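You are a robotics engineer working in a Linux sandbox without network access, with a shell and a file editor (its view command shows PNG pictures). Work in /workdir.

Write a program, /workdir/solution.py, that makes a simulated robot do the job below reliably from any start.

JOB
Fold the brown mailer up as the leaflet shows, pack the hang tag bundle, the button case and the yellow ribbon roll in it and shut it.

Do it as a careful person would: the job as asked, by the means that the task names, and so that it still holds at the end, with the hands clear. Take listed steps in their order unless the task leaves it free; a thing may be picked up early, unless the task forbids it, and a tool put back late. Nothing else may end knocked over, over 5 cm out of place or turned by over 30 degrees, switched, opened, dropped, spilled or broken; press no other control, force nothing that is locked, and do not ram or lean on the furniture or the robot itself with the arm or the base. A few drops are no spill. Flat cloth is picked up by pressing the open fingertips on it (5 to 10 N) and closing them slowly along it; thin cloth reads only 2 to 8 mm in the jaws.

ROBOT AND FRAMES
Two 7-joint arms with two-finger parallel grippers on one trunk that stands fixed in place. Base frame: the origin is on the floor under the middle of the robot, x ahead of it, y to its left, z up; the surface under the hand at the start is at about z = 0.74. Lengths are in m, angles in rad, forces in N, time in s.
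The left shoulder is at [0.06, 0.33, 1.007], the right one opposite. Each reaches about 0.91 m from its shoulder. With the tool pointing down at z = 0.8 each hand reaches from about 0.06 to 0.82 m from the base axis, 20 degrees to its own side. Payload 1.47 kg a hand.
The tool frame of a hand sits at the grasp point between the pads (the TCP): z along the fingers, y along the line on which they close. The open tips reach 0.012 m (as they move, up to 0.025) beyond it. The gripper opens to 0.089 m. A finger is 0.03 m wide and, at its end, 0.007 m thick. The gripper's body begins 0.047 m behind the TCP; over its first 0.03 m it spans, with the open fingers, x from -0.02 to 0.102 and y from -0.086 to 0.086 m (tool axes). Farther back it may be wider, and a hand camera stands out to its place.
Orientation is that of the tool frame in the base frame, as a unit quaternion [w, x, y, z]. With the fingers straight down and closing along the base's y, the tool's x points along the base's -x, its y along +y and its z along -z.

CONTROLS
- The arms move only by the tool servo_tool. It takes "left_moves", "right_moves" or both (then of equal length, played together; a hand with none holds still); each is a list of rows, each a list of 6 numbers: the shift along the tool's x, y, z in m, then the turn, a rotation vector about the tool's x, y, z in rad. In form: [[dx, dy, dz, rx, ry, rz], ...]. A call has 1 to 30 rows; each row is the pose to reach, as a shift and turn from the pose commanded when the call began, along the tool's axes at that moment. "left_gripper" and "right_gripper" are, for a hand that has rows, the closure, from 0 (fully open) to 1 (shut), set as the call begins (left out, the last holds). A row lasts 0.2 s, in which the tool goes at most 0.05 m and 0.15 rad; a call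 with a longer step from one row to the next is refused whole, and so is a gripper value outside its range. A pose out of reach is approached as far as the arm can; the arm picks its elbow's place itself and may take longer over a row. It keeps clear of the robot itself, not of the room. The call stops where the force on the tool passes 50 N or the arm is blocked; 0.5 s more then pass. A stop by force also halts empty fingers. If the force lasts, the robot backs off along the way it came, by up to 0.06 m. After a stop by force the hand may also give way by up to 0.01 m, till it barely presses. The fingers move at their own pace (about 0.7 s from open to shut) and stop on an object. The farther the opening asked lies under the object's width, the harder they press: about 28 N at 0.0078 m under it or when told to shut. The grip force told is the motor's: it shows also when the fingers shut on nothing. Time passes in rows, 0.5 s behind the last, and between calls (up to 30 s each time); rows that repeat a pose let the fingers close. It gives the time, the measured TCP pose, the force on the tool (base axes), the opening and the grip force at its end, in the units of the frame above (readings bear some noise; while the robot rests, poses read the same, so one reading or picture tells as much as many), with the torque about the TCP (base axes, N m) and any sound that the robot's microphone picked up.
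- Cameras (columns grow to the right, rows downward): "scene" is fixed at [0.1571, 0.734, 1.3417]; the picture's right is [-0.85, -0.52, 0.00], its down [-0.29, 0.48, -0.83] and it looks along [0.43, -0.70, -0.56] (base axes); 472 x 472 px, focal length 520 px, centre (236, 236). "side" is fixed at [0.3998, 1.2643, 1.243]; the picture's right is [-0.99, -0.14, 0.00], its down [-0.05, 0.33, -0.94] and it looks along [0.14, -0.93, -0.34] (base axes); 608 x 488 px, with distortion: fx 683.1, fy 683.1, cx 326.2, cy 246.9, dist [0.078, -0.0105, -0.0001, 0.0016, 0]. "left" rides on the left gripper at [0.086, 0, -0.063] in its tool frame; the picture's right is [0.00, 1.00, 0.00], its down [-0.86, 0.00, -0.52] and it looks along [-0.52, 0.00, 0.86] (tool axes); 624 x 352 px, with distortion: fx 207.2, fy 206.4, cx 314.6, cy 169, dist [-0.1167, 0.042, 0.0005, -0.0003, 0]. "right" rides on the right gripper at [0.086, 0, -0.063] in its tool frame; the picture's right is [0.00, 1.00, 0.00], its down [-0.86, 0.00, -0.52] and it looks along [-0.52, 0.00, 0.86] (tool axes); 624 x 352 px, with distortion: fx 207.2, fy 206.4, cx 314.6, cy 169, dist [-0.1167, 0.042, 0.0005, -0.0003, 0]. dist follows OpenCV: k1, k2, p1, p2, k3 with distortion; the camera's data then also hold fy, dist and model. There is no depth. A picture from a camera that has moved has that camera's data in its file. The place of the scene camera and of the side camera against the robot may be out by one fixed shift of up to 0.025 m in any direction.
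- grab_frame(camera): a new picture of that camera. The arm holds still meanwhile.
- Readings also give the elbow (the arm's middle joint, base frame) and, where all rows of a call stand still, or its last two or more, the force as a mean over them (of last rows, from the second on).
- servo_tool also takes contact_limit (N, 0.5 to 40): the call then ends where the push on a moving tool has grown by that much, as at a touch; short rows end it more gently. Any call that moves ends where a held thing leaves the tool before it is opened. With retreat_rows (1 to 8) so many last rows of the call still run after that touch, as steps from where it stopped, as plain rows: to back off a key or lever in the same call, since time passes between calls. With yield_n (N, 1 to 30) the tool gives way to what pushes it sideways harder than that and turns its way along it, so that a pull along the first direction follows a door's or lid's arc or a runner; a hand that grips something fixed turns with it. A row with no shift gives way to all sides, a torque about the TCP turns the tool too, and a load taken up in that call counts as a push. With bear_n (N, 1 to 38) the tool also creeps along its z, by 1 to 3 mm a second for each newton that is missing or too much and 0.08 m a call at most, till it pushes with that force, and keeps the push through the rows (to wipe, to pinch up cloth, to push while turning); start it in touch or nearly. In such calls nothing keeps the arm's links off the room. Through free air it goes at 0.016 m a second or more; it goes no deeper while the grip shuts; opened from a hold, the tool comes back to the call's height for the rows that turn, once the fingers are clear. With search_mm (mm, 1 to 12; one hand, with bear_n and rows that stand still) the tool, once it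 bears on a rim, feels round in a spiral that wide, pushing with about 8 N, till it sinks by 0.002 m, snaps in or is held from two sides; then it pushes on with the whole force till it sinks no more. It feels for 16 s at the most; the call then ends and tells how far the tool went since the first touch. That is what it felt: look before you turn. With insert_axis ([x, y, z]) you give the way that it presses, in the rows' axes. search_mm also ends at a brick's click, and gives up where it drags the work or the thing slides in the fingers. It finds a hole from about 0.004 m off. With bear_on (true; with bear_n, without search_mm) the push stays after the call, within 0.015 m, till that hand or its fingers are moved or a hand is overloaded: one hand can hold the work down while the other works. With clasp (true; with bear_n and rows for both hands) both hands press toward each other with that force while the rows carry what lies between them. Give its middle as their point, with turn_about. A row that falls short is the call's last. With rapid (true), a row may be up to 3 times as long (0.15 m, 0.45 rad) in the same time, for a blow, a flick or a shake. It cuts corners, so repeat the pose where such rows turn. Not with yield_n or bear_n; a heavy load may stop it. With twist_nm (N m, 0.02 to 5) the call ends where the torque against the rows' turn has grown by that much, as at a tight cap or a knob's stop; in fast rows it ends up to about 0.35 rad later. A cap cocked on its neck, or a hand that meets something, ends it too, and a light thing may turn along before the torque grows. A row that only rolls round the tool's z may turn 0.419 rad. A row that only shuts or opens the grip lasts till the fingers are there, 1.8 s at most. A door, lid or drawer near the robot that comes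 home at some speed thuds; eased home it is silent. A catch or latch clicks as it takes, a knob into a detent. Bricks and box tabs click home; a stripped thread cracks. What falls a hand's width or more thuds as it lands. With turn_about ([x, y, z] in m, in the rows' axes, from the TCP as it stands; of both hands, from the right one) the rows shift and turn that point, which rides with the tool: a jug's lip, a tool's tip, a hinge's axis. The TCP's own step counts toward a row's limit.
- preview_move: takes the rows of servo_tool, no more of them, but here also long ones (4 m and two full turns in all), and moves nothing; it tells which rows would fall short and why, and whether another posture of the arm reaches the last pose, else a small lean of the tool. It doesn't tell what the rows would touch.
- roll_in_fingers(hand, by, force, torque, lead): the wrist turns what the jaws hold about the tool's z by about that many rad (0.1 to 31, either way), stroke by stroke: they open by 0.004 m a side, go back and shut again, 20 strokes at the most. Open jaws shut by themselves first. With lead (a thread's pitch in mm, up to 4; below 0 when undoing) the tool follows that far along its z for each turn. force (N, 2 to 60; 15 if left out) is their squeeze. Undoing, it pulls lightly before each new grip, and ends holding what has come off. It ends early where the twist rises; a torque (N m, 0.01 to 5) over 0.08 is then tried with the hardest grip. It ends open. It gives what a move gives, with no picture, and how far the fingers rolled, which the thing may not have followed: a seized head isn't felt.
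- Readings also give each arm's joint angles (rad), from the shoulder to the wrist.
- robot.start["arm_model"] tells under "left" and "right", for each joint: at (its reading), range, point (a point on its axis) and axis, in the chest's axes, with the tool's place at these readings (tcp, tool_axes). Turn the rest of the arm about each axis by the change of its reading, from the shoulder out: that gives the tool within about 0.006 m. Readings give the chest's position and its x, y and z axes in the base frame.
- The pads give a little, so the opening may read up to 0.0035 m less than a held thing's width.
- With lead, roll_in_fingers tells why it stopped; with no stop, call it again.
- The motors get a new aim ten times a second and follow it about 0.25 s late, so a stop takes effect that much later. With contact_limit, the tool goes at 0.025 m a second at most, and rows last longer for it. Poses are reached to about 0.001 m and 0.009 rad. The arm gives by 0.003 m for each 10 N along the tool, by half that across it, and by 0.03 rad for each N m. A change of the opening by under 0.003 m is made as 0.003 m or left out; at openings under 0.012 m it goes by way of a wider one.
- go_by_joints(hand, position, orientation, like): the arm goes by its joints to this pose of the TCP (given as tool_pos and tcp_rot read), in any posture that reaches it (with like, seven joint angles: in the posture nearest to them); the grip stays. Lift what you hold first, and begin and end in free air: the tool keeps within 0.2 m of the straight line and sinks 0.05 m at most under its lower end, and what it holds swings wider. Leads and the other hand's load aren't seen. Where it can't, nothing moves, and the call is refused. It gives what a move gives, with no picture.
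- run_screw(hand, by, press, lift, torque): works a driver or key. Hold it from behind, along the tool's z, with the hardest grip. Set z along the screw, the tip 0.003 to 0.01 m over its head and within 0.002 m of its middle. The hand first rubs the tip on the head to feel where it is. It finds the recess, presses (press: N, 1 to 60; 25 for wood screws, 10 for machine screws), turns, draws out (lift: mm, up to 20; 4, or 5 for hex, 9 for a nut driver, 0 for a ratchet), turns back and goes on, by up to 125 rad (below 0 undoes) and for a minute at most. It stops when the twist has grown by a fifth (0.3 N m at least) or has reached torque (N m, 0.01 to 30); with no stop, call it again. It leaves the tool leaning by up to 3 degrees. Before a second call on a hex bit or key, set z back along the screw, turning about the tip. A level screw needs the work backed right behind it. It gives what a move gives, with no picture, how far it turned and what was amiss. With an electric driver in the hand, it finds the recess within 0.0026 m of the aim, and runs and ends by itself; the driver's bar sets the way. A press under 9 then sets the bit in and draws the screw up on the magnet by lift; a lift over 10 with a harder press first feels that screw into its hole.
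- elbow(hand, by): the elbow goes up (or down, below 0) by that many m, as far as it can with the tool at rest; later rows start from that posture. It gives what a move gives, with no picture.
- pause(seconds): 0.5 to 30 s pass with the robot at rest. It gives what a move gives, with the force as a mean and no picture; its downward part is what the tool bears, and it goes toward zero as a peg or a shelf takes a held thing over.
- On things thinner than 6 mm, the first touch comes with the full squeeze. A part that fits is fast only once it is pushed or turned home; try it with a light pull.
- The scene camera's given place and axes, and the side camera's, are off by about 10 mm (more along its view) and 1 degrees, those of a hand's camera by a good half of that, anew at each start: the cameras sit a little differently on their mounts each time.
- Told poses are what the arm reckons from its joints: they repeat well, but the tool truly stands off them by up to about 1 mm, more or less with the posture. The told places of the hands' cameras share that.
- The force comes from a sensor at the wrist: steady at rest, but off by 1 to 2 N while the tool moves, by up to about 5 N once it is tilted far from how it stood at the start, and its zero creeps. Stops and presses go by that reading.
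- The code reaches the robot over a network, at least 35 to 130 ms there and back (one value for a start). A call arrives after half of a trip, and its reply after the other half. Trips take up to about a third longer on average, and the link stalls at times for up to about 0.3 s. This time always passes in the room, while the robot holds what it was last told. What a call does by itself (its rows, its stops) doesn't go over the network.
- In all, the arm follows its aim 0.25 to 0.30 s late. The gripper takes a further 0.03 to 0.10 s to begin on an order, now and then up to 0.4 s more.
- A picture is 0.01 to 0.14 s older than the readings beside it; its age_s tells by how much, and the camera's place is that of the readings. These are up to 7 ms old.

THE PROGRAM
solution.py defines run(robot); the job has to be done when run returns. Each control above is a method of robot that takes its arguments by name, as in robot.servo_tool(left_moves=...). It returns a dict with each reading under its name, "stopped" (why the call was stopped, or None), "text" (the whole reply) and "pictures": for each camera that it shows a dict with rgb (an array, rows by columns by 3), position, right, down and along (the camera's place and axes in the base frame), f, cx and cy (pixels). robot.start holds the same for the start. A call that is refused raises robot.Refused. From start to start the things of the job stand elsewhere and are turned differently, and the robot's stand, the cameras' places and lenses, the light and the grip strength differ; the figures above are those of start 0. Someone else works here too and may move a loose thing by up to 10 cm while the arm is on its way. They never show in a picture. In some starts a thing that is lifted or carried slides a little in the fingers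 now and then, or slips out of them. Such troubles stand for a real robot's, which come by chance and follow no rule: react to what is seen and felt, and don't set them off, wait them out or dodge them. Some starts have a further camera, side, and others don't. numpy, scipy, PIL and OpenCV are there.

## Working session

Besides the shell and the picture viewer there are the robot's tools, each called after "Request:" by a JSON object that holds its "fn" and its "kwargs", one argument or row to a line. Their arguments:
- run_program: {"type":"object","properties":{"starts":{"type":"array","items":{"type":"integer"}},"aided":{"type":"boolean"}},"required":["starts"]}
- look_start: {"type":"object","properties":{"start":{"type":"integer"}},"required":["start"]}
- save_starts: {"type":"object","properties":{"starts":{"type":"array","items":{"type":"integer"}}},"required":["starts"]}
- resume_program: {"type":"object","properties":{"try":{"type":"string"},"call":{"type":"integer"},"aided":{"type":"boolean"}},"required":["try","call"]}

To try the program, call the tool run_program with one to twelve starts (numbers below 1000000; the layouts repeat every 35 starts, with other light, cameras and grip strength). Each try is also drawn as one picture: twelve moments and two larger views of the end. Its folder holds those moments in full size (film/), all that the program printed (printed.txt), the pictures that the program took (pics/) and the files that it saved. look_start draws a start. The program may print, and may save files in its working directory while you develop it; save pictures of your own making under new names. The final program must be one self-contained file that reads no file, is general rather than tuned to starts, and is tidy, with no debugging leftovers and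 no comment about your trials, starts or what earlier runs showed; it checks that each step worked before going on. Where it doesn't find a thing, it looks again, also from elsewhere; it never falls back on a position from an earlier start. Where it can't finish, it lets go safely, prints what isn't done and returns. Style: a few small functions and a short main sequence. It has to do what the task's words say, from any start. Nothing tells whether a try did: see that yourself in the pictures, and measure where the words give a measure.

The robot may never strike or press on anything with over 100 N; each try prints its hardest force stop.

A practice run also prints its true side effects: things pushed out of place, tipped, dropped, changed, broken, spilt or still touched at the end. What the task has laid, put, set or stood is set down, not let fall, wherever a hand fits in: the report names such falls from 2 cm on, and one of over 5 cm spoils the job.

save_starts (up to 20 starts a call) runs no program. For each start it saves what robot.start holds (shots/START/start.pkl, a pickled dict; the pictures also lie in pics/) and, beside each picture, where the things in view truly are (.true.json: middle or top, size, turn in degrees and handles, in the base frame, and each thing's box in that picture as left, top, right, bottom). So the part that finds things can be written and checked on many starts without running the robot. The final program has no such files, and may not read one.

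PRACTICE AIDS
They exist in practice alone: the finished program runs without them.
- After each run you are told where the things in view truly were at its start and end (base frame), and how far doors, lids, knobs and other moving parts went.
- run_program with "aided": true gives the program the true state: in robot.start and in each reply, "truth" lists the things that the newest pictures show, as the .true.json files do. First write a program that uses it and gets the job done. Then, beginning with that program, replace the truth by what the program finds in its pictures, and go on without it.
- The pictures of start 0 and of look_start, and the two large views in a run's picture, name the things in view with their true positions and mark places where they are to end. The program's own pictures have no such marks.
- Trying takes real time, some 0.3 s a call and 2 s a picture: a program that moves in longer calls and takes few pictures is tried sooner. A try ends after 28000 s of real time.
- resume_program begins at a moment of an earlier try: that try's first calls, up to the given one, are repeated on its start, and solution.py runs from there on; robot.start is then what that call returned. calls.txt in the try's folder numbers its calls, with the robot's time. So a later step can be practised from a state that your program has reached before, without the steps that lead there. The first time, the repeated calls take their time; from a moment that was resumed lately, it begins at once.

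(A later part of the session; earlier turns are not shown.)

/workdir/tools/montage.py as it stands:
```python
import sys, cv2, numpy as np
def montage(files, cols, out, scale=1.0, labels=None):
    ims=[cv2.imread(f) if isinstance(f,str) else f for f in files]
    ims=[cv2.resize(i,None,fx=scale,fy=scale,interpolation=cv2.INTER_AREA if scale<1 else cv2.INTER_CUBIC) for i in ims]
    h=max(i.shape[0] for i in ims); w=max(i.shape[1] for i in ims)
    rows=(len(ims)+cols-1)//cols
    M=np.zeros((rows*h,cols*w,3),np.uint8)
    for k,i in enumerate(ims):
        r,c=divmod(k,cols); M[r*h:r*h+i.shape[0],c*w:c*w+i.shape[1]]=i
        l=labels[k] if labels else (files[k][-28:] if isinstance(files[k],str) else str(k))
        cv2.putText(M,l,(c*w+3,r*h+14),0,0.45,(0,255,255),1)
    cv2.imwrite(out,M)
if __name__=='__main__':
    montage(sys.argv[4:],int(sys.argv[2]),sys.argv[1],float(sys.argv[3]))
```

View /workdir/view/a.png

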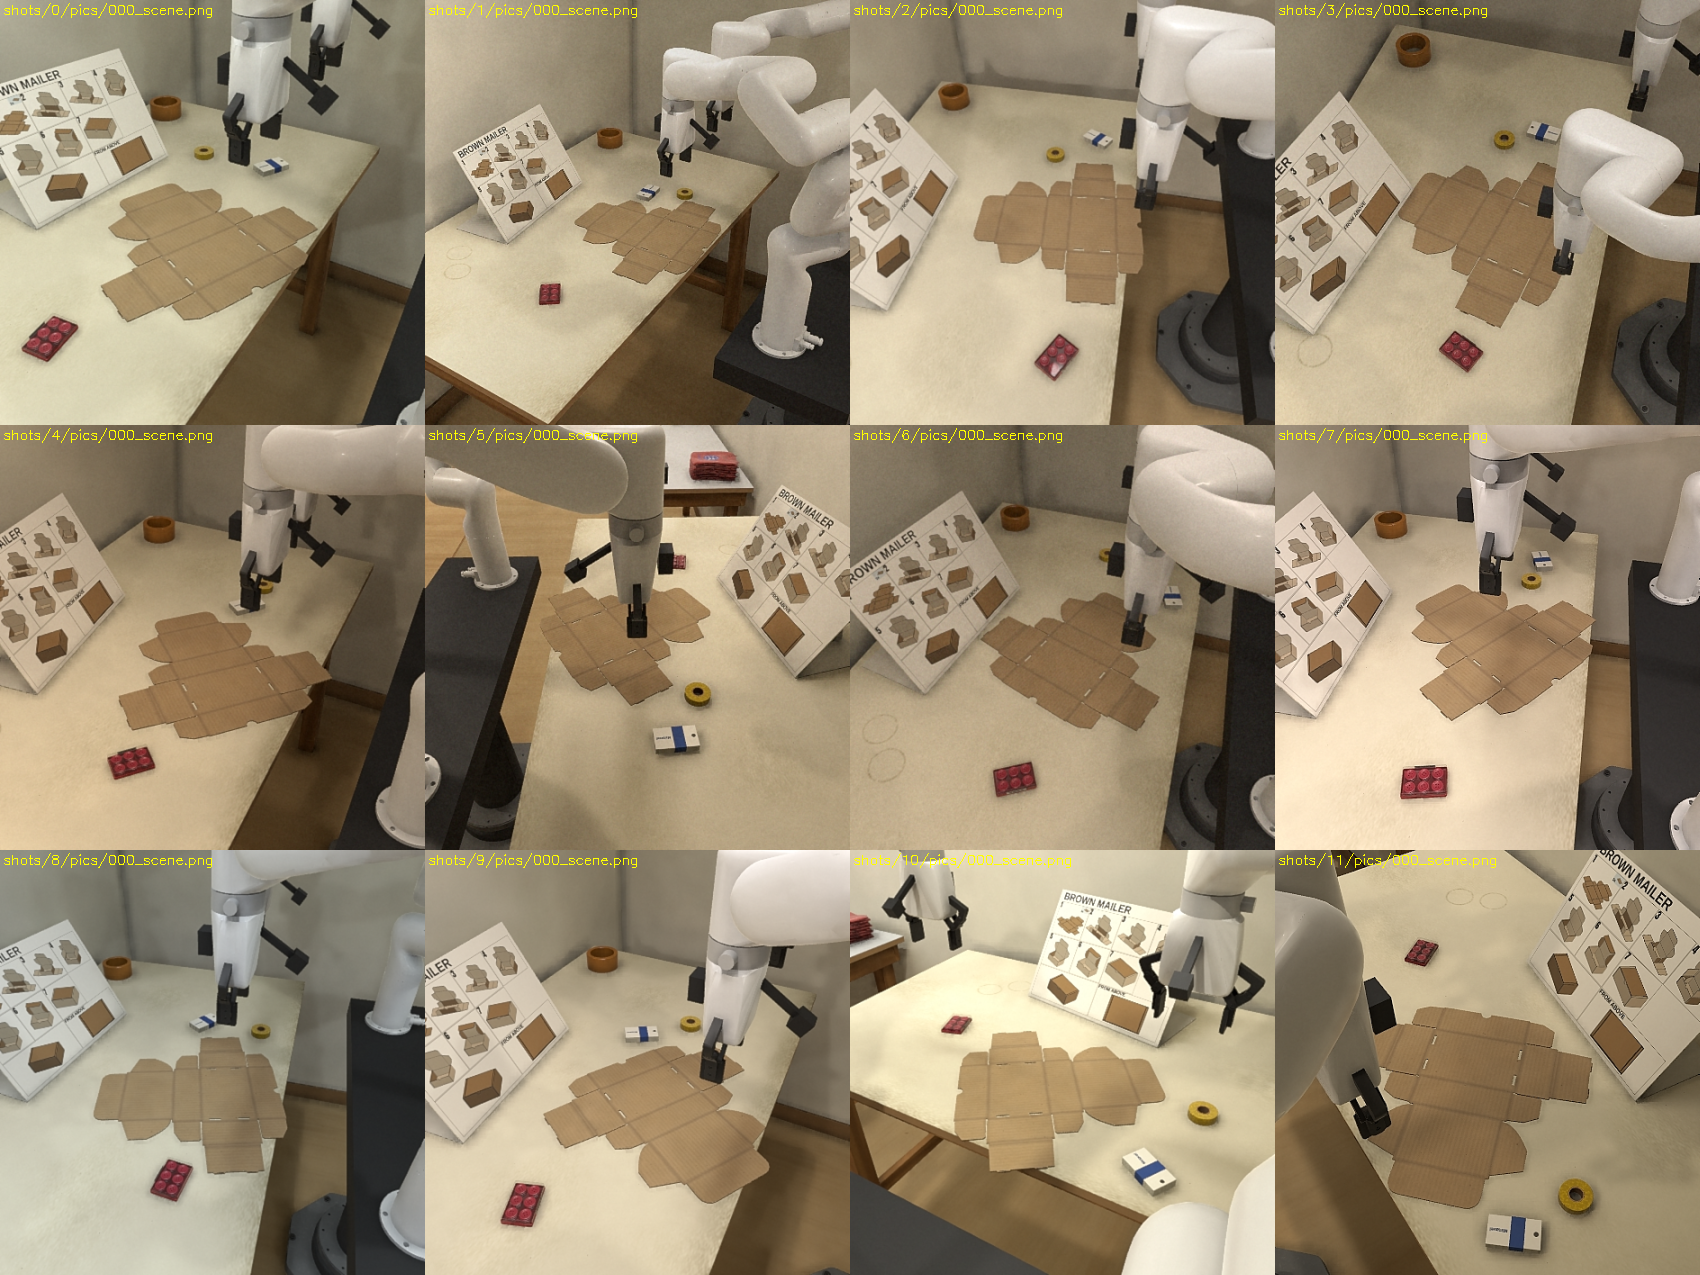

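View /workdir/view/b.png

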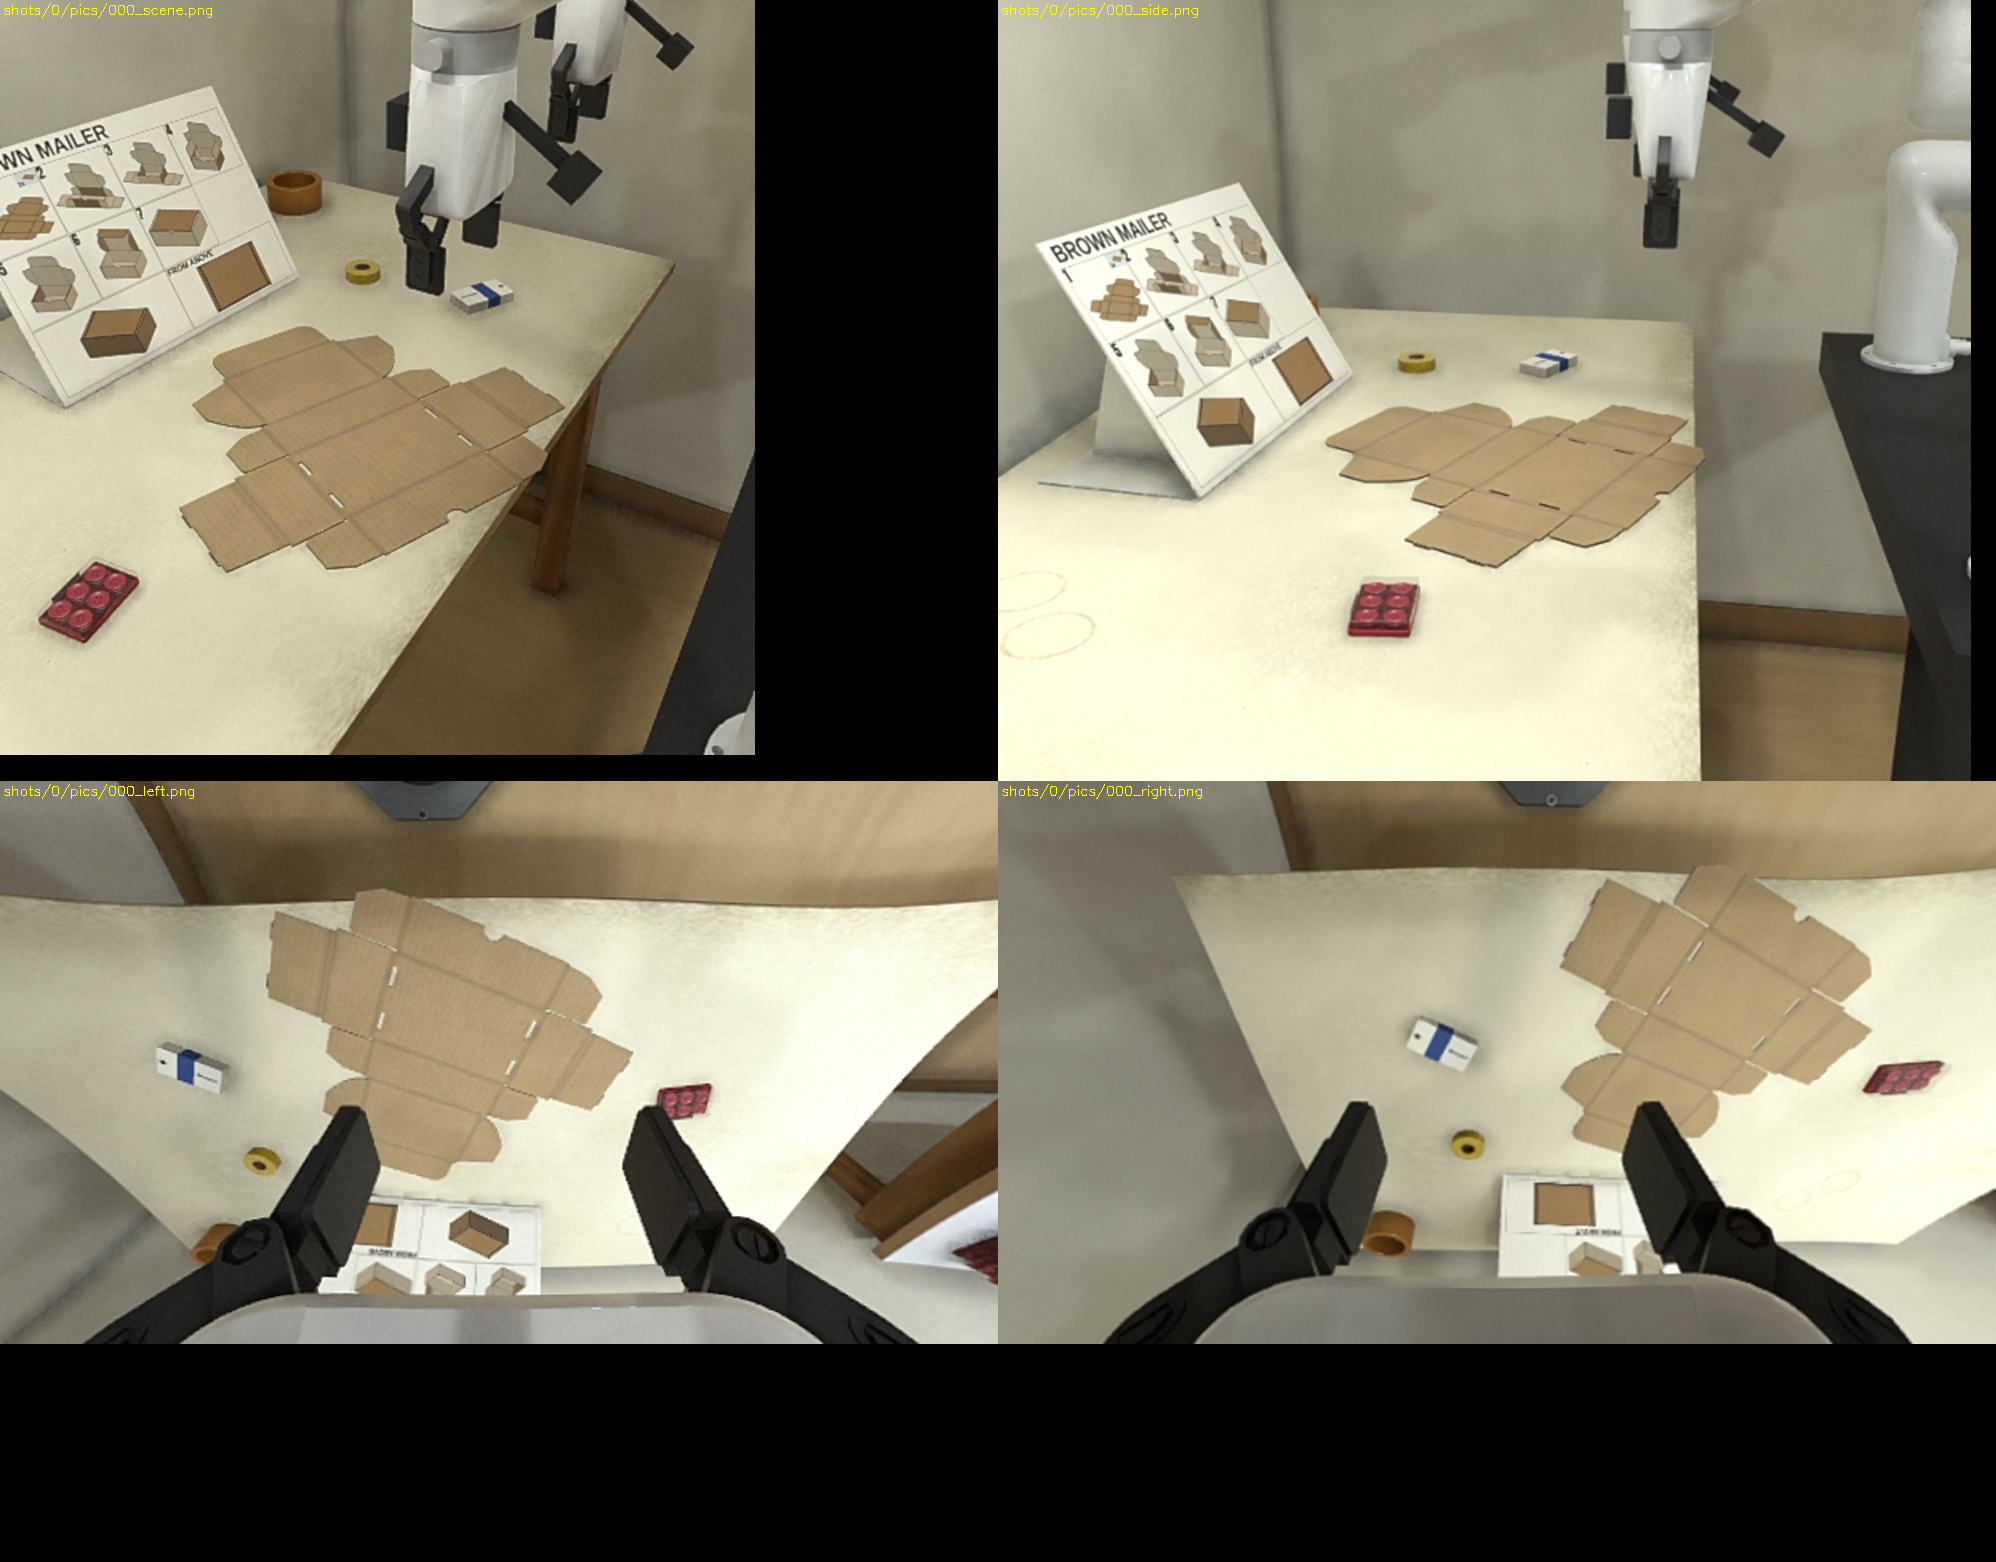

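```bash
cd /workdir; python3 - <<'E'
import json,glob,pickle,collections
C=collections.Counter()
for s in range(35):
    T={}
    for f in glob.glob(f'shots/{s}/pics/*.true.json'):
        for t in json.load(open(f))['things']: T[t['name']]=t
    C.update(T.keys())
    st=pickle.load(open(f'shots/{s}/start.pkl','rb'))
    print(s, list(st['pictures']), st['left_tool_pos'], st['right_tool_pos'], st['pictures']['scene']['position'], st['pictures']['scene']['rgb'].shape, round(st['pictures']['scene']['f']),st['pictures']['left']['rgb'].shape, st['pictures']['left']['f'], st['chest position'])
print(C)
E
cat > solution.py <<'E'
import numpy as np
from scipy.spatial.transform import Rotation as R
def q2R(q): return R.from_quat([q[1],q[2],q[3],q[0]])
def rows(p0,R0,p1,R1):
    d=R0.inv().apply(p1-p0); w=(R0.inv()*R1).as_rotvec()
    n=int(max(np.linalg.norm(d)/0.045,np.linalg.norm(w)/0.14))+1
    return [list(d*k/n)+list(w*k/n) for k in range(1,n+1)]
def run(robot):
    s=robot.start
    st={h:(np.array(s[h+'_tool_pos']),q2R(s[h+'_tcp_rot'])) for h in('left','right')}
    def mv(h,p,Rr,**k):
        r=robot.servo_tool(**{h+'_moves':rows(*st[h],np.array(p),Rr)},**k)
        st[h]=(np.array(p),Rr); print(r['text']); print(r.keys(), r['pictures'].keys()); return r
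    D=q2R([0,0,1,0])
    mv('right',[0.4,-0.35,1.05],D)
    mv('left',[0.5,0.15,0.95],R.from_euler('y',0.5)*D, left_gripper=0)
    robot.grab_frame(camera='left')
    mv('left',[0.65,0.1,0.93],R.from_euler('y',0.5)*D, left_gripper=0)
    robot.grab_frame(camera='left')
    mv('left',[0.78,0.1,0.98],R.from_euler('y',-0.4)*D, left_gripper=0)
    robot.grab_frame(camera='left')
    mv('left',[0.83,0.1,0.95],R.from_euler('y',-0.6)*D, left_gripper=0)
    robot.grab_frame(camera='left')
    mv('left',[0.5,0.15,0.95],D, left_gripper=1)
    r=robot.grab_frame(camera='left')
    print(r)
E
```

```text
0 ['scene', 'right', 'left', 'side'] [0.4136, 0.2076, 1.033] [0.4397, -0.1446, 1.0469] [0.1571 0.734  1.3417] (472, 472, 3) 520 (352, 624, 3) 207.2 [-0.0, 0.0001, 1.0071]
1 ['scene', 'right', 'left', 'side'] [0.4129, 0.2084, 1.0518] [0.4479, -0.1189, 1.043] [-0.178   1.3455  1.6967] (472, 472, 3) 648 (352, 624, 3) 207.2 [0.0001, 0.0001, 1.0071]
2 ['scene', 'right', 'left', 'side'] [0.4155, 0.2052, 1.0188] [0.4432, -0.1343, 1.0454] [0.478  0.7245 1.505 ] (472, 472, 3) 424 (352, 624, 3) 207.2 [-0.0001, -0.0, 1.007]
3 ['scene', 'right', 'left', 'side'] [0.4452, 0.2947, 1.0479] [0.3797, -0.095, 1.0596] [0.4361 0.8111 1.8693] (472, 472, 3) 629 (352, 624, 3) 207.2 [0.0002, 0.0, 1.0071]
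4 ['scene', 'right', 'left', 'side'] [0.3805, 0.2649, 1.0636] [0.4424, -0.1358, 0.9804] [0.1036 1.0428 1.5321] (472, 472, 3) 648 (352, 624, 3) 207.2 [-0.0001, -0.0001, 1.0069]
5 ['scene', 'right', 'left', 'side'] [0.4921, 0.2077, 0.9819] [0.4676, -0.1603, 0.977] [ 0.4533 -0.6451  1.3569] (472, 472, 3) 429 (352, 624, 3) 207.2 [0.0001, 0.0001, 1.0069]
6 ['scene', 'right', 'left', 'side'] [0.3894, 0.2517, 1.047] [0.4474, -0.1189, 1.0003] [0.3726 0.7219 1.4933] (472, 472, 3) 451 (352, 624, 3) 207.2 [-0.0, -0.0, 1.0069]
7 ['scene', 'right', 'left', 'side'] [0.4438, 0.1309, 1.0452] [0.486, -0.2323, 0.9806] [0.3342 0.695  1.4255] (472, 472, 3) 473 (352, 624, 3) 207.2 [0.0002, 0.0, 1.0071]
8 ['scene', 'right', 'left', 'side'] [0.4151, 0.2036, 1.0373] [0.4434, -0.1331, 1.0419] [0.3101 0.7656 1.3595] (472, 472, 3) 441 (352, 624, 3) 207.2 [-0.0002, 0.0002, 1.0071]
9 ['scene', 'right', 'left', 'side'] [0.434, 0.1609, 1.0025] [0.4303, -0.1703, 1.0302] [0.312  0.6835 1.3759] (472, 472, 3) 498 (352, 624, 3) 207.2 [0.0001, 0.0, 1.007]
10 ['scene', 'right', 'left', 'side'] [0.5367, 0.3187, 1.0033] [0.4808, -0.2146, 0.9942] [-0.1143 -0.3326  1.3172] (472, 472, 3) 514 (352, 624, 3) 207.2 [0.0001, -0.0, 1.0068]
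11 ['scene', 'right', 'left', 'side'] [0.443, 0.1323, 1.0492] [0.408, -0.2176, 1.0834] [ 0.3412 -0.5464  1.5202] (472, 472, 3) 567 (352, 624, 3) 207.2 [-0.0001, 0.0, 1.007]
12 ['scene', 'right', 'left', 'side'] [0.4357, 0.1576, 1.0047] [0.4118, -0.2116, 1.0235] [0.4846 0.6732 1.4934] (472, 472, 3) 448 (352, 624, 3) 207.2 [-0.0002, -0.0001, 1.0071]
13 ['scene', 'right', 'left', 'side'] [0.4529, 0.0961, 0.9772] [0.4008, -0.2319, 1.0826] [ 0.3858 -0.7509  1.4462] (472, 472, 3) 416 (352, 624, 3) 207.2 [-0.0002, -0.0, 1.0071]
14 ['scene', 'right', 'left', 'side'] [0.4341, 0.1605, 1.0456] [0.5232, -0.3014, 0.995] [0.205  0.7326 1.3997] (472, 472, 3) 525 (352, 624, 3) 207.2 [0.0, -0.0001, 1.007]
15 ['scene', 'right', 'left', 'side'] [0.4263, 0.3213, 1.0092] [0.4543, -0.0882, 1.0019] [0.8312 0.6055 1.5686] (472, 472, 3) 538 (352, 624, 3) 207.2 [0.0001, 0.0, 1.0069]
16 ['scene', 'right', 'left', 'side'] [0.4496, 0.1088, 1.0423] [0.478, -0.3054, 1.0261] [0.5064 0.6817 1.469 ] (472, 472, 3) 450 (352, 624, 3) 207.2 [0.0001, -0.0001, 1.0069]
17 ['scene', 'right', 'left', 'side'] [0.4466, 0.4598, 1.0389] [0.4626, 0.0043, 1.0615] [0.6215 0.7077 1.5665] (472, 472, 3) 453 (352, 624, 3) 207.2 [-0.0001, -0.0, 1.0069]
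18 ['scene', 'right', 'left', 'side'] [0.4417, 0.1392, 1.0071] [0.469, -0.2987, 1.045] [0.4568 0.5485 1.4813] (472, 472, 3) 464 (352, 624, 3) 207.2 [0.0, -0.0, 1.0069]
19 ['scene', 'right', 'left', 'side'] [0.4357, 0.1566, 1.0576] [0.4236, -0.1849, 1.015] [0.2502 0.5884 1.5128] (472, 472, 3) 548 (352, 624, 3) 207.2 [0.0, -0.0001, 1.0071]
20 ['scene', 'right', 'left', 'side'] [0.5566, 0.0942, 0.9808] [0.4416, -0.3024, 1.0418] [0.2896 0.6957 1.4175] (472, 472, 3) 591 (352, 624, 3) 207.2 [-0.0, -0.0002, 1.0072]
21 ['scene', 'right', 'left', 'side'] [0.3979, 0.2365, 1.0806] [0.4356, -0.1554, 1.049] [0.0957 0.6999 1.4577] (472, 472, 3) 512 (352, 624, 3) 207.2 [0.0001, 0.0001, 1.007]
22 ['scene', 'right', 'left', 'side'] [0.4435, 0.2925, 1.0433] [0.54, -0.1692, 0.9796] [ 0.2788 -0.2719  1.6294] (472, 472, 3) 506 (352, 624, 3) 207.2 [0.0001, -0.0001, 1.0068]
23 ['scene', 'right', 'left', 'side'] [0.4315, 0.273, 0.9949] [0.4545, -0.0874, 1.05] [ 0.8058 -0.4226  1.4742] (472, 472, 3) 396 (352, 624, 3) 207.2 [0.0001, 0.0, 1.0071]
24 ['scene', 'right', 'left', 'side'] [0.4933, 0.2044, 0.9985] [0.42, -0.1944, 1.0403] [0.8919 0.3965 1.5544] (472, 472, 3) 491 (352, 624, 3) 207.2 [0.0002, -0.0002, 1.007]
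25 ['scene', 'right', 'left', 'side'] [0.386, 0.0652, 1.0573] [0.3703, -0.2786, 1.0766] [0.0538 0.5889 1.3335] (472, 472, 3) 568 (352, 624, 3) 207.2 [-0.0, 0.0001, 1.0069]
26 ['scene', 'right', 'left', 'side'] [0.4352, 0.3093, 1.0606] [0.4569, -0.0751, 1.0005] [0.4275 0.59   1.592 ] (472, 472, 3) 430 (352, 624, 3) 207.2 [0.0, 0.0, 1.007]
27 ['scene', 'right', 'left', 'side'] [0.4313, 0.1677, 1.0366] [0.4262, -0.1807, 1.0082] [ 0.9205 -0.3061  1.5951] (472, 472, 3) 437 (352, 624, 3) 207.2 [0.0, -0.0001, 1.007]
28 ['scene', 'right', 'left', 'side'] [0.4481, 0.1166, 0.9945] [0.4208, -0.3307, 1.0689] [0.2366 0.776  1.653 ] (472, 472, 3) 648 (352, 624, 3) 207.2 [-0.0001, 0.0, 1.0071]
29 ['scene', 'right', 'left', 'side'] [0.4097, 0.2147, 1.0366] [0.3853, -0.0693, 1.0572] [0.3475 0.8749 1.9163] (472, 472, 3) 587 (352, 624, 3) 207.2 [0.0, -0.0002, 1.007]
30 ['scene', 'right', 'left', 'side'] [0.3845, 0.0719, 1.0614] [0.4408, -0.373, 1.0037] [ 0.5157 -0.6358  1.6363] (472, 472, 3) 443 (352, 624, 3) 207.2 [-0.0001, -0.0002, 1.0072]
31 ['scene', 'right', 'left', 'side'] [0.4085, 0.2184, 1.0817] [0.5486, -0.2375, 0.9932] [0.1512 0.9943 1.5632] (472, 472, 3) 625 (352, 624, 3) 207.2 [-0.0001, 0.0002, 1.007]
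32 ['scene', 'right', 'left', 'side'] [0.4567, 0.075, 1.0392] [0.4824, -0.3813, 1.0223] [0.5824 0.4322 1.5744] (472, 472, 3) 425 (352, 624, 3) 207.2 [0.0001, -0.0, 1.0072]
33 ['scene', 'right', 'left', 'side'] [0.4379, 0.149, 0.9992] [0.4013, -0.2311, 1.0373] [-0.064   0.9437  1.4817] (472, 472, 3) 648 (352, 624, 3) 207.2 [0.0002, -0.0001, 1.007]
34 ['scene', 'right', 'left', 'side'] [0.3934, 0.2445, 1.0607] [0.5202, -0.0919, 1.0205] [0.2706 0.9199 1.7712] (472, 472, 3) 648 (352, 624, 3) 207.2 [0.0001, -0.0001, 1.007]
Counter({'brown mailer': 35, 'hang tag bundle': 35, 'brown mailer inside': 35, 'button case': 35, 'yellow ribbon roll': 35, 'brown mailer left outer wall': 30, 'brown mailer right wall top': 28, 'brown mailer right outer wall': 28, 'brown mailer left wall top': 28, 'brown mailer left front ear': 27, 'brown mailer right inner wall': 27, 'brown mailer left inner wall': 27, 'brown mailer left back ear': 27, 'brown mailer front wall': 26, 'brown mailer right front ear': 25, 'brown mailer back wall': 25, 'brown mailer right back ear': 24, 'brown mailer lid': 19, 'brown mailer right lid wing': 16, 'brown mailer tuck flap': 15, 'brown mailer left lid wing': 13})
```

Request:
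{"fn": "run_program", "kwargs": {
  "starts": [0],
  "aided": true
}}

```text
start 0: the program ran to its end; ended at 11 s after 11 calls; force stops 0; side effects: none; picture: runs/003_start0/film.png
truly, at the start (base frame, m): brown mailer middle [0.51, 0.151, 0.741], turned -113.0 degrees; hang tag bundle middle [0.571, -0.22, 0.748], turned 61.0 degrees; brown mailer inside top [0.514, 0.15, 0.743], turned -113.0 degrees; button case middle [0.631, 0.47, 0.748], turned 97.0 degrees; yellow ribbon roll middle [0.761, -0.196, 0.748], turned -1.0 degrees; brown mailer front wall middle [0.427, 0.187, 0.741], turned to 0.0 degrees (shut 90.0, open 0.0); brown mailer left front ear middle [0.474, 0.293, 0.741], turned to -0.0 degrees (shut 90.0, open 0.0); brown mailer right front ear middle [0.382, 0.08, 0.741], turned to -0.0 degrees (shut 90.0, open 0.0); brown mailer right inner wall middle [0.433, -0.027, 0.741], turned to 0.0 degrees (shut 90.0, open 0.0); brown mailer left outer wall middle [0.559, 0.266, 0.741], turned to -0.0 degrees (shut 90.0, open 0.0); brown mailer right wall top middle [0.447, 0.005, 0.741], turned to 0.0 degrees (shut 90.0, open 0.0); brown mailer right outer wall middle [0.46, 0.037, 0.741], turned to -0.0 degrees (shut 90.0, open 0.0); brown mailer left wall top middle [0.573, 0.298, 0.741], turned to 0.0 degrees (shut 90.0, open 0.0); brown mailer back wall middle [0.593, 0.116, 0.741], turned to -0.0 degrees (shut 90.0, open 0.0); brown mailer right back ear middle [0.546, 0.01, 0.741], turned to 0.0 degrees (shut 90.0, open 0.0); brown mailer left inner wall middle [0.587, 0.33, 0.741], turned to 0.0 degrees (shut 90.0, open 0.0)
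truly, at the end (base frame, m): brown mailer middle [0.51, 0.151, 0.741], turned -113.0 degrees; hang tag bundle middle [0.571, -0.22, 0.748], turned 61.0 degrees; brown mailer inside top [0.514, 0.15, 0.743], turned -113.0 degrees; button case middle [0.631, 0.47, 0.748], turned 97.0 degrees; yellow ribbon roll middle [0.761, -0.196, 0.748], turned -1.0 degrees; brown mailer front wall middle [0.427, 0.187, 0.741], turned to 0.0 degrees (shut 90.0, open 0.0); brown mailer right front ear middle [0.382, 0.08, 0.741], turned to -0.0 degrees (shut 90.0, open 0.0); brown mailer left front ear middle [0.474, 0.293, 0.741], turned to -0.0 degrees (shut 90.0, open 0.0); brown mailer right outer wall middle [0.46, 0.037, 0.741], turned to -0.0 degrees (shut 90.0, open 0.0); brown mailer left outer wall middle [0.559, 0.266, 0.741], turned to -0.0 degrees (shut 90.0, open 0.0); brown mailer back wall middle [0.593, 0.116, 0.741], turned to -0.0 degrees (shut 90.0, open 0.0); brown mailer right wall top middle [0.447, 0.005, 0.741], turned to 0.0 degrees (shut 90.0, open 0.0); brown mailer left wall top middle [0.573, 0.298, 0.741], turned to 0.0 degrees (shut 90.0, open 0.0); brown mailer right back ear middle [0.546, 0.01, 0.741], turned to 0.0 degrees (shut 90.0, open 0.0); brown mailer right inner wall middle [0.433, -0.027, 0.741], turned to 0.0 degrees (shut 90.0, open 0.0); brown mailer left back ear middle [0.638, 0.223, 0.741], turned to 0.0 degrees (shut 90.0, open 0.0)
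truly, parts that move: brown mailer front wall turns from 90 (shut) to 0 (open) degrees: 0 at the start, 0 to 0 on the way, 0 at the end; brown mailer left front ear turns from 90 (shut) to 0 (open) degrees: -0 at the start, -0 to -0 on the way, -0 at the end; brown mailer right front ear turns from 90 (shut) to 0 (open) degrees: -0 at the start, -0 to -0 on the way, -0 at the end; brown mailer right inner wall turns from 90 (shut) to 0 (open) degrees: 0 at the start, 0 to 0 on the way, 0 at the end; brown mailer left outer wall turns from 90 (shut) to 0 (open) degrees: -0 at the start, -0 to -0 on the way, -0 at the end; brown mailer right wall top turns from 90 (shut) to 0 (open) degrees: 0 at the start, 0 to 0 on the way, 0 at the end; brown mailer right outer wall turns from 90 (shut) to 0 (open) degrees: -0 at the start, -0 to -0 on the way, -0 at the end; brown mailer left wall top turns from 90 (shut) to 0 (open) degrees: 0 at the start, 0 to 0 on the way, 0 at the end
w': -0.0, 'shut_open': [90.0, 0.0]}, {'name': 'brown mailer right wall top', 'centre': [0.447, 0.005, 0.741], 'moves': 'turns', 'axis': [-0.92, 0.39, 0.0], 'pivot': [0.448, 0.008, 0.741], 'now': 0.0, 'shut_open': [90.0, 0.0]}, {'name': 'brown mailer left wall top', 'centre': [0.573, 0.298, 0.741], 'moves': 'turns', 'axis': [0.92, -0.39, 0.0], 'pivot': [0.572, 0.295, 0.741], 'now': 0.0, 'shut_open': [90.0, 0.0]}, {'name': 'brown mailer right back ear', 'centre': [0.546, 0.01, 0.741], 'handles': [[0.534, -0.008, 0.741]], 'moves': 'turns', 'axis': [-0.92, 0.39, 0.0], 'pivot': [0.558, 0.033, 0.741], 'now': 0.0, 'shut_open': [90.0, 0.0]}, {'name': 'brown mailer right inner wall', 'centre': [0.433, -0.027, 0.741], 'handles': [[0.424, -0.048, 0.741]], 'moves': 'turns', 'axis': [-0.92, 0.39, 0.0], 'pivot':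 [0.445, 0.002, 0.741], 'now': 0.0, 'shut_open': [90.0, 0.0]}, {'name': 'brown mailer left back ear', 'centre': [0.638, 0.223, 0.741], 'handles': [[0.642, 0.244, 0.741]], 'moves': 'turns', 'axis': [0.92, -0.39, 0.0], 'pivot': [0.629, 0.198, 0.741], 'now': 0.0, 'shut_open': [90.0, 0.0]}], 'pictures': {'left': {'position': array([0.362 , 0.1662, 1.0195]), 'right': array([0.0021, 1.    , 0.002 ]), 'down': array([ 0.8515, -0.0029,  0.5243]), 'along': array([ 5.243e-01,  7.000e-04, -8.515e-01]), 'f': 207.2, 'cx': 314.6, 'cy': 169.0, 'fy': 206.4, 'dist': array([-0.1167,  0.042 ,  0.0005, -0.0003,  0.    ]), 'model': 'radial', 'age_s': 0.044, 'rgb': array([[[122, 117, 104],
        [123, 119, 105],
        [122, 118, 106],
        ...,
        [193, 176, 134],
        [198, 179, 138],
        [199, 177, 137]],

       [[122, 119, 105],
        [121, 116, 104],
        [121, 117, 106],
        ...,
        [197, 179, 140],
        [201, 181, 141],
        [198, 178, 138]],

       [[124, 121, 107],
        [124, 119, 106],
        [123, 120, 106],
        ...,
        [199, 180, 141],
        [202, 182, 142],
        [199, 180, 141]],

       ...,

       [[109, 109,  99],
        [105, 106,  96],
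        [106, 107,  97],
        ...,
        [200, 199, 187],
        [198, 198, 185],
        [200, 198, 187]],

       [[103, 104,  94],
        [102, 103,  93],
        [105, 105,  96],
        ...,
        [199, 199, 187],
        [198, 199, 186],
        [200, 200, 189]],

       [[103, 105,  94],
        [ 99,  99,  89],
        [101, 100,  91],
        ...,
        [199, 199, 185],
        [199, 200, 185],
        [197, 196, 184]]], shape=(352, 624, 3), dtype=uint8)}}}
```

```bash
cd /workdir; ls runs runs/003_start0 runs/003_start0/*/; cat runs/003_start0/calls.txt; head -c 5000 runs/003_start0/printed.txt
```

```text
runs:
003_start0

runs/003_start0:
calls.txt
film
film.png
pics
printed.txt
solution.py

runs/003_start0/film/:
00_0s.png
01_0s.png
02_0s.png
03_7s.png
04_7s.png
05_7s.png
06_7s.png
07_7s.png
08_7s.png
09_11s.png
10_11s.png
11_11s.png

runs/003_start0/pics/:
000_left.json
000_left.png
000_right.json
000_right.png
000_scene.json
000_scene.png
000_side.json
000_side.png
003_left.json
003_left.png
005_left.json
005_left.png
008_left.json
008_left.png
010_left.json
010_left.png
012_left.json
012_left.png
1 1.8 s servo_tool
2 3.4 s servo_tool
3 3.5 s grab_frame
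4 4.8 s servo_tool
5 4.8 s grab_frame
6 7.1 s servo_tool
7 7.2 s grab_frame
8 8.3 s servo_tool
9 8.4 s grab_frame
10 10.7 s servo_tool
11 10.7 s grab_frame
clock: 1.8
left_tool_pos: [0.4136, 0.2072, 1.033]
left_tcp_rot: [-0.001, 0.0, 1.0, 0.0]
left_wrist_force: [-0.1, 0.0, 0.1]
left_moment: [-0.01, -0.02, 0.0]
left_gripper_width: 0.0888
left_grasp_force: 0.0
left_joint angles: [0.665, -0.37, -0.281, 2.203, -0.103, 1.299, -2.712]
left_elbow: [0.023, 0.3781, 1.298]
right_tool_pos: [0.3996, -0.3497, 1.0495]
right_tcp_rot: [0.0, 0.0, 1.0, 0.001]
right_wrist_force: [0.2, -0.4, 0.0]
right_moment: [0.06, 0.04, 0.0]
right_gripper_width: 0.0888
right_grasp_force: 0.1
right_joint angles: [1.107, -0.805, -0.805, 2.217, -0.545, 1.55, -2.649]
right_elbow: [0.0102, -0.5129, 1.236]
right joints allow a turn about the tool's z of: [6.283, -1.222]
chest position: [-0.0, -0.0, 1.0071]
chest axes: [[1.0, -0.0001, 0.0], [0.0001, 1.0, 0.0], [0.0, 0.0, 1.0]]
dict_keys(['stopped', 'text', 'clock', 'left_tool_pos', 'left_tcp_rot', 'left_wrist_force', 'left_moment', 'left_gripper_width', 'left_grasp_force', 'left_joint angles', 'left_elbow', 'right_tool_pos', 'right_tcp_rot', 'right_wrist_force', 'right_moment', 'right_gripper_width', 'right_grasp_force', 'right_joint angles', 'right_elbow', "right joints allow a turn about the tool's z of", 'chest position', 'chest axes', 'truth', 'pictures']) dict_keys([])
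clock: 3.4
left_tool_pos: [0.4999, 0.15, 0.9494]
left_tcp_rot: [-0.247, 0.0, 0.969, -0.001]
left_wrist_force: [-0.2, 0.2, -0.4]
left_moment: [-0.05, -0.04, 0.02]
left_gripper_width: 0.0888
left_grasp_force: 0.1
left_joint angles: [0.581, 0.457, -0.349, 1.494, 0.264, 1.707, -2.943]
left_elbow: [0.2151, 0.2502, 1.2481]
right_tool_pos: [0.3998, -0.3499, 1.0497]
right_tcp_rot: [0.0, 0.0, 1.0, 0.0]
right_wrist_force: [0.3, -0.2, 0.3]
right_moment: [0.04, 0.04, 0.0]
right_gripper_width: 0.0888
right_grasp_force: 0.1
right_joint angles: [1.107, -0.803, -0.805, 2.215, -0.545, 1.552, -2.649]
right_elbow: [0.0108, -0.513, 1.2371]
left joints allow a turn about the tool's z of: [0.175, -6.283]
chest position: [-0.0, 0.0001, 1.0071]
chest axes: [[1.0, -0.0001, 0.0], [0.0001, 1.0, 0.0], [0.0, 0.0, 1.0]]
dict_keys(['stopped', 'text', 'clock', 'left_tool_pos', 'left_tcp_rot', 'left_wrist_force', 'left_moment', 'left_gripper_width', 'left_grasp_force', 'left_joint angles', 'left_elbow', 'right_tool_pos', 'right_tcp_rot', 'right_wrist_force', 'right_moment', 'right_gripper_width', 'right_grasp_force', 'right_joint angles', 'right_elbow', "left joints allow a turn about the tool's z of", 'chest position', 'chest axes', 'truth', 'pictures']) dict_keys([])
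clock: 4.8
left_tool_pos: [0.5986, 0.1172, 0.9375]
left_tcp_rot: [-0.245, 0.0, 0.969, -0.001]
left_wrist_force: [0.1, 0.3, -0.6]
left_moment: [-0.05, 0.01, 0.02]
left_gripper_width: 0.0888
left_grasp_force: 0.1
left_joint angles: [0.372, 1.056, -0.246, 0.51, 0.351, 2.066, -2.852]
left_elbow: [0.326, 0.2401, 1.107]
left hand out of reach, approached as far as the arm can: row 3 (row 3: the arm is stretched; short by 0.015 m and 0.0 rad)
right_tool_pos: [0.3999, -0.3499, 1.0496]
right_tcp_rot: [0.0, 0.0, 1.0, 0.0]
right_wrist_force: [0.2, 0.0, 0.3]
right_moment: [-0.01, 0.04, 0.0]
right_gripper_width: 0.0888
right_grasp_force: 0.1
right_joint angles: [1.107, -0.803, -0.805, 2.217, -0.546, 1.552, -2.649]
right_elbow: [0.0108, -0.513, 1.2371]
left joints allow a turn about the tool's z of: [0.175, -5.934]
chest position: [0.0001, 0.0001, 1.0071]
chest axes: [[1.0, 0.0, -0.0001], [0.0, 1.0, 0.0], [0.0001, 0.0, 1.0]]
dict_keys(['stopped', 'text', 'clock', 'left_tool_pos', 'left_tcp_rot', 'left_wrist_force', 'left_moment', 'left_gripper_width', 'left_grasp_force', 'left_joint angles', 'left_elbow', 'left hand out of reach, approached as far as the arm can', 'right_tool_pos', 'right_tcp_rot', 'right_wrist_force', 'right_moment', 'right_gripper_width', 'right_grasp_force', 'right_joint angles', 'right_elbow', "left joints allow a turn about the tool's z of", 'chest position', 'chest axes', 'truth', 'pictures']) dict_keys([])
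clock: 7.1
left_tool_pos: [0.728, 0.1168, 0.9864]
left_tcp_rot: [0.2, 0.002, 0.98, 0.0]
left_wrist_force: [-0.1, -0.2, 0.4]
left_moment: [0.05, 0.0, 0.01]
left_gripper_width: 0.0888
left_grasp_force: 0.1
left_joint angles: [0.688, 0.564, -0.466, 1.41, 0.154, 0.834, -2.892]
left_elbow: [0.227, 0.2239, 1.2301]
right_tool_pos: [0.3998, -0.3499, 1.0496]
right_tcp_rot: [0.0, 0.0, 1.0, 0.0]
right_wrist_force: [-0.3, 0.1, 0.0]
right_moment: [-0.03, -0.05, 0.0]
right_gripper_width: 0.0888
right_grasp_force: 0.2
right_joint angles: [1.107, -0.803, -0.805, 2.215, -0.545, 1.552, -2.649]
right_elbow: [0.0108, -0.513, 1.2371]
left joints allow a turn about the tool's z of: [0.175, -6.283]
chest position: [-0.0, 0.0001, 1.0071]
chest axes: [[1.0, 0.0, 0.0], [0.0, 1.0, 0.0], [0.0, 0.0, 1.0]]
dict_keys(['stopped', 'text', 'clock', 'left_tool_pos', 'left_tcp_rot', 'left_wrist_force', 'left_moment', 'left_gripper_width', 'left_grasp_force', 'left_joint angles', 'left_elbow', 'right_tool_pos', 'right_tcp_rot', 'right_wrist_force', 'right_moment', 'right_g
```

View /workdir/runs/003_start0/film.png

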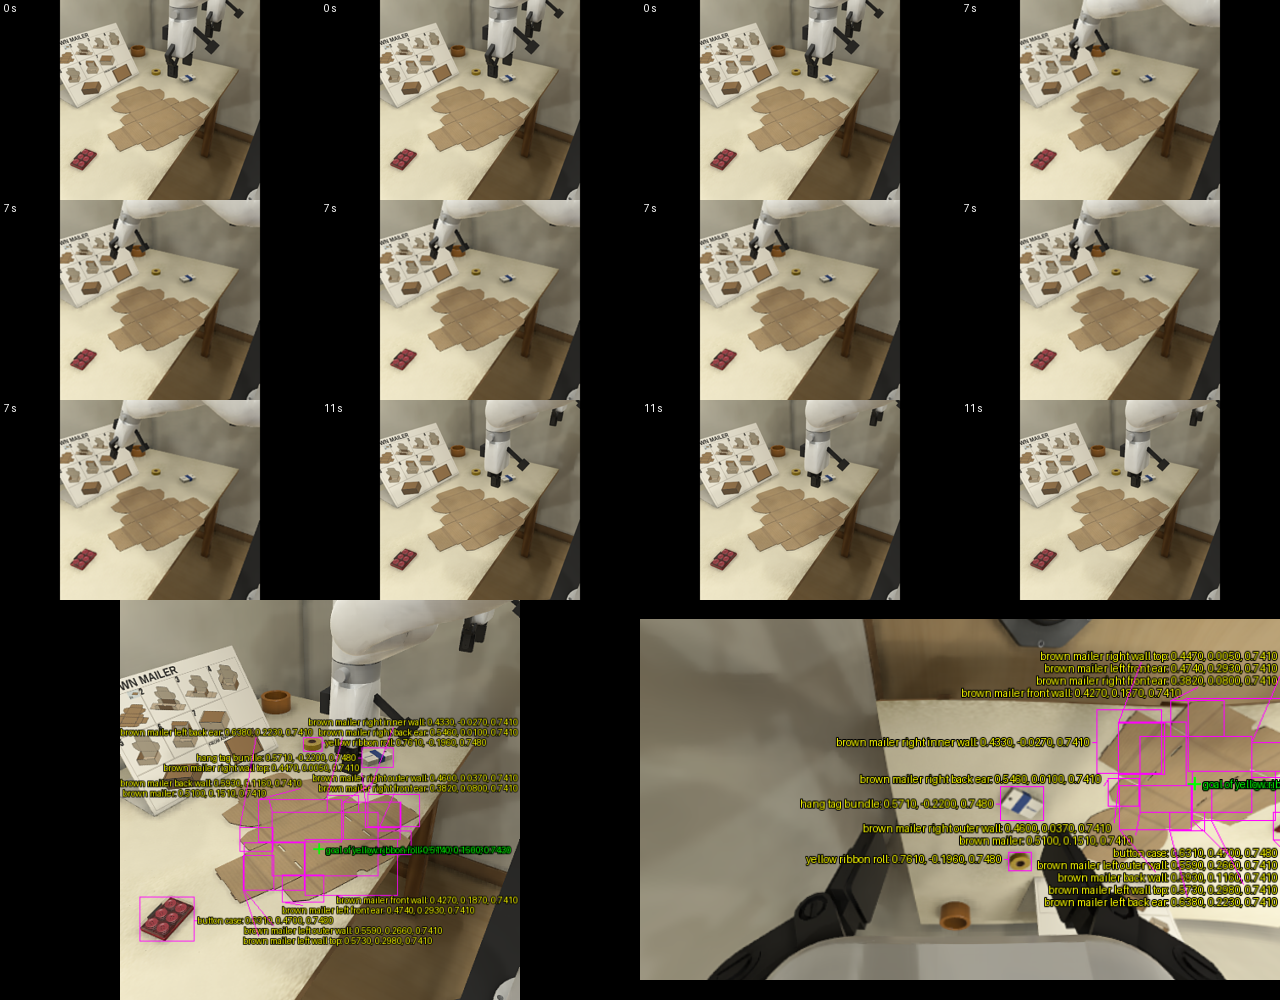

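```bash
cd /workdir; python3 tools/montage.py view/a.png 2 1.5 runs/003_start0/pics/0{03,05,08,10,12}_left.png; python3 - <<'E'
import cv2,json,glob,numpy as np
# best leaflet views
import sys; sys.path.insert(0,'tools')
from montage import montage
montage([f'shots/{i}/pics/000_side.png' for i in range(12)],4,'view/b.png',0.8)
E
```

```text
(no output)
```

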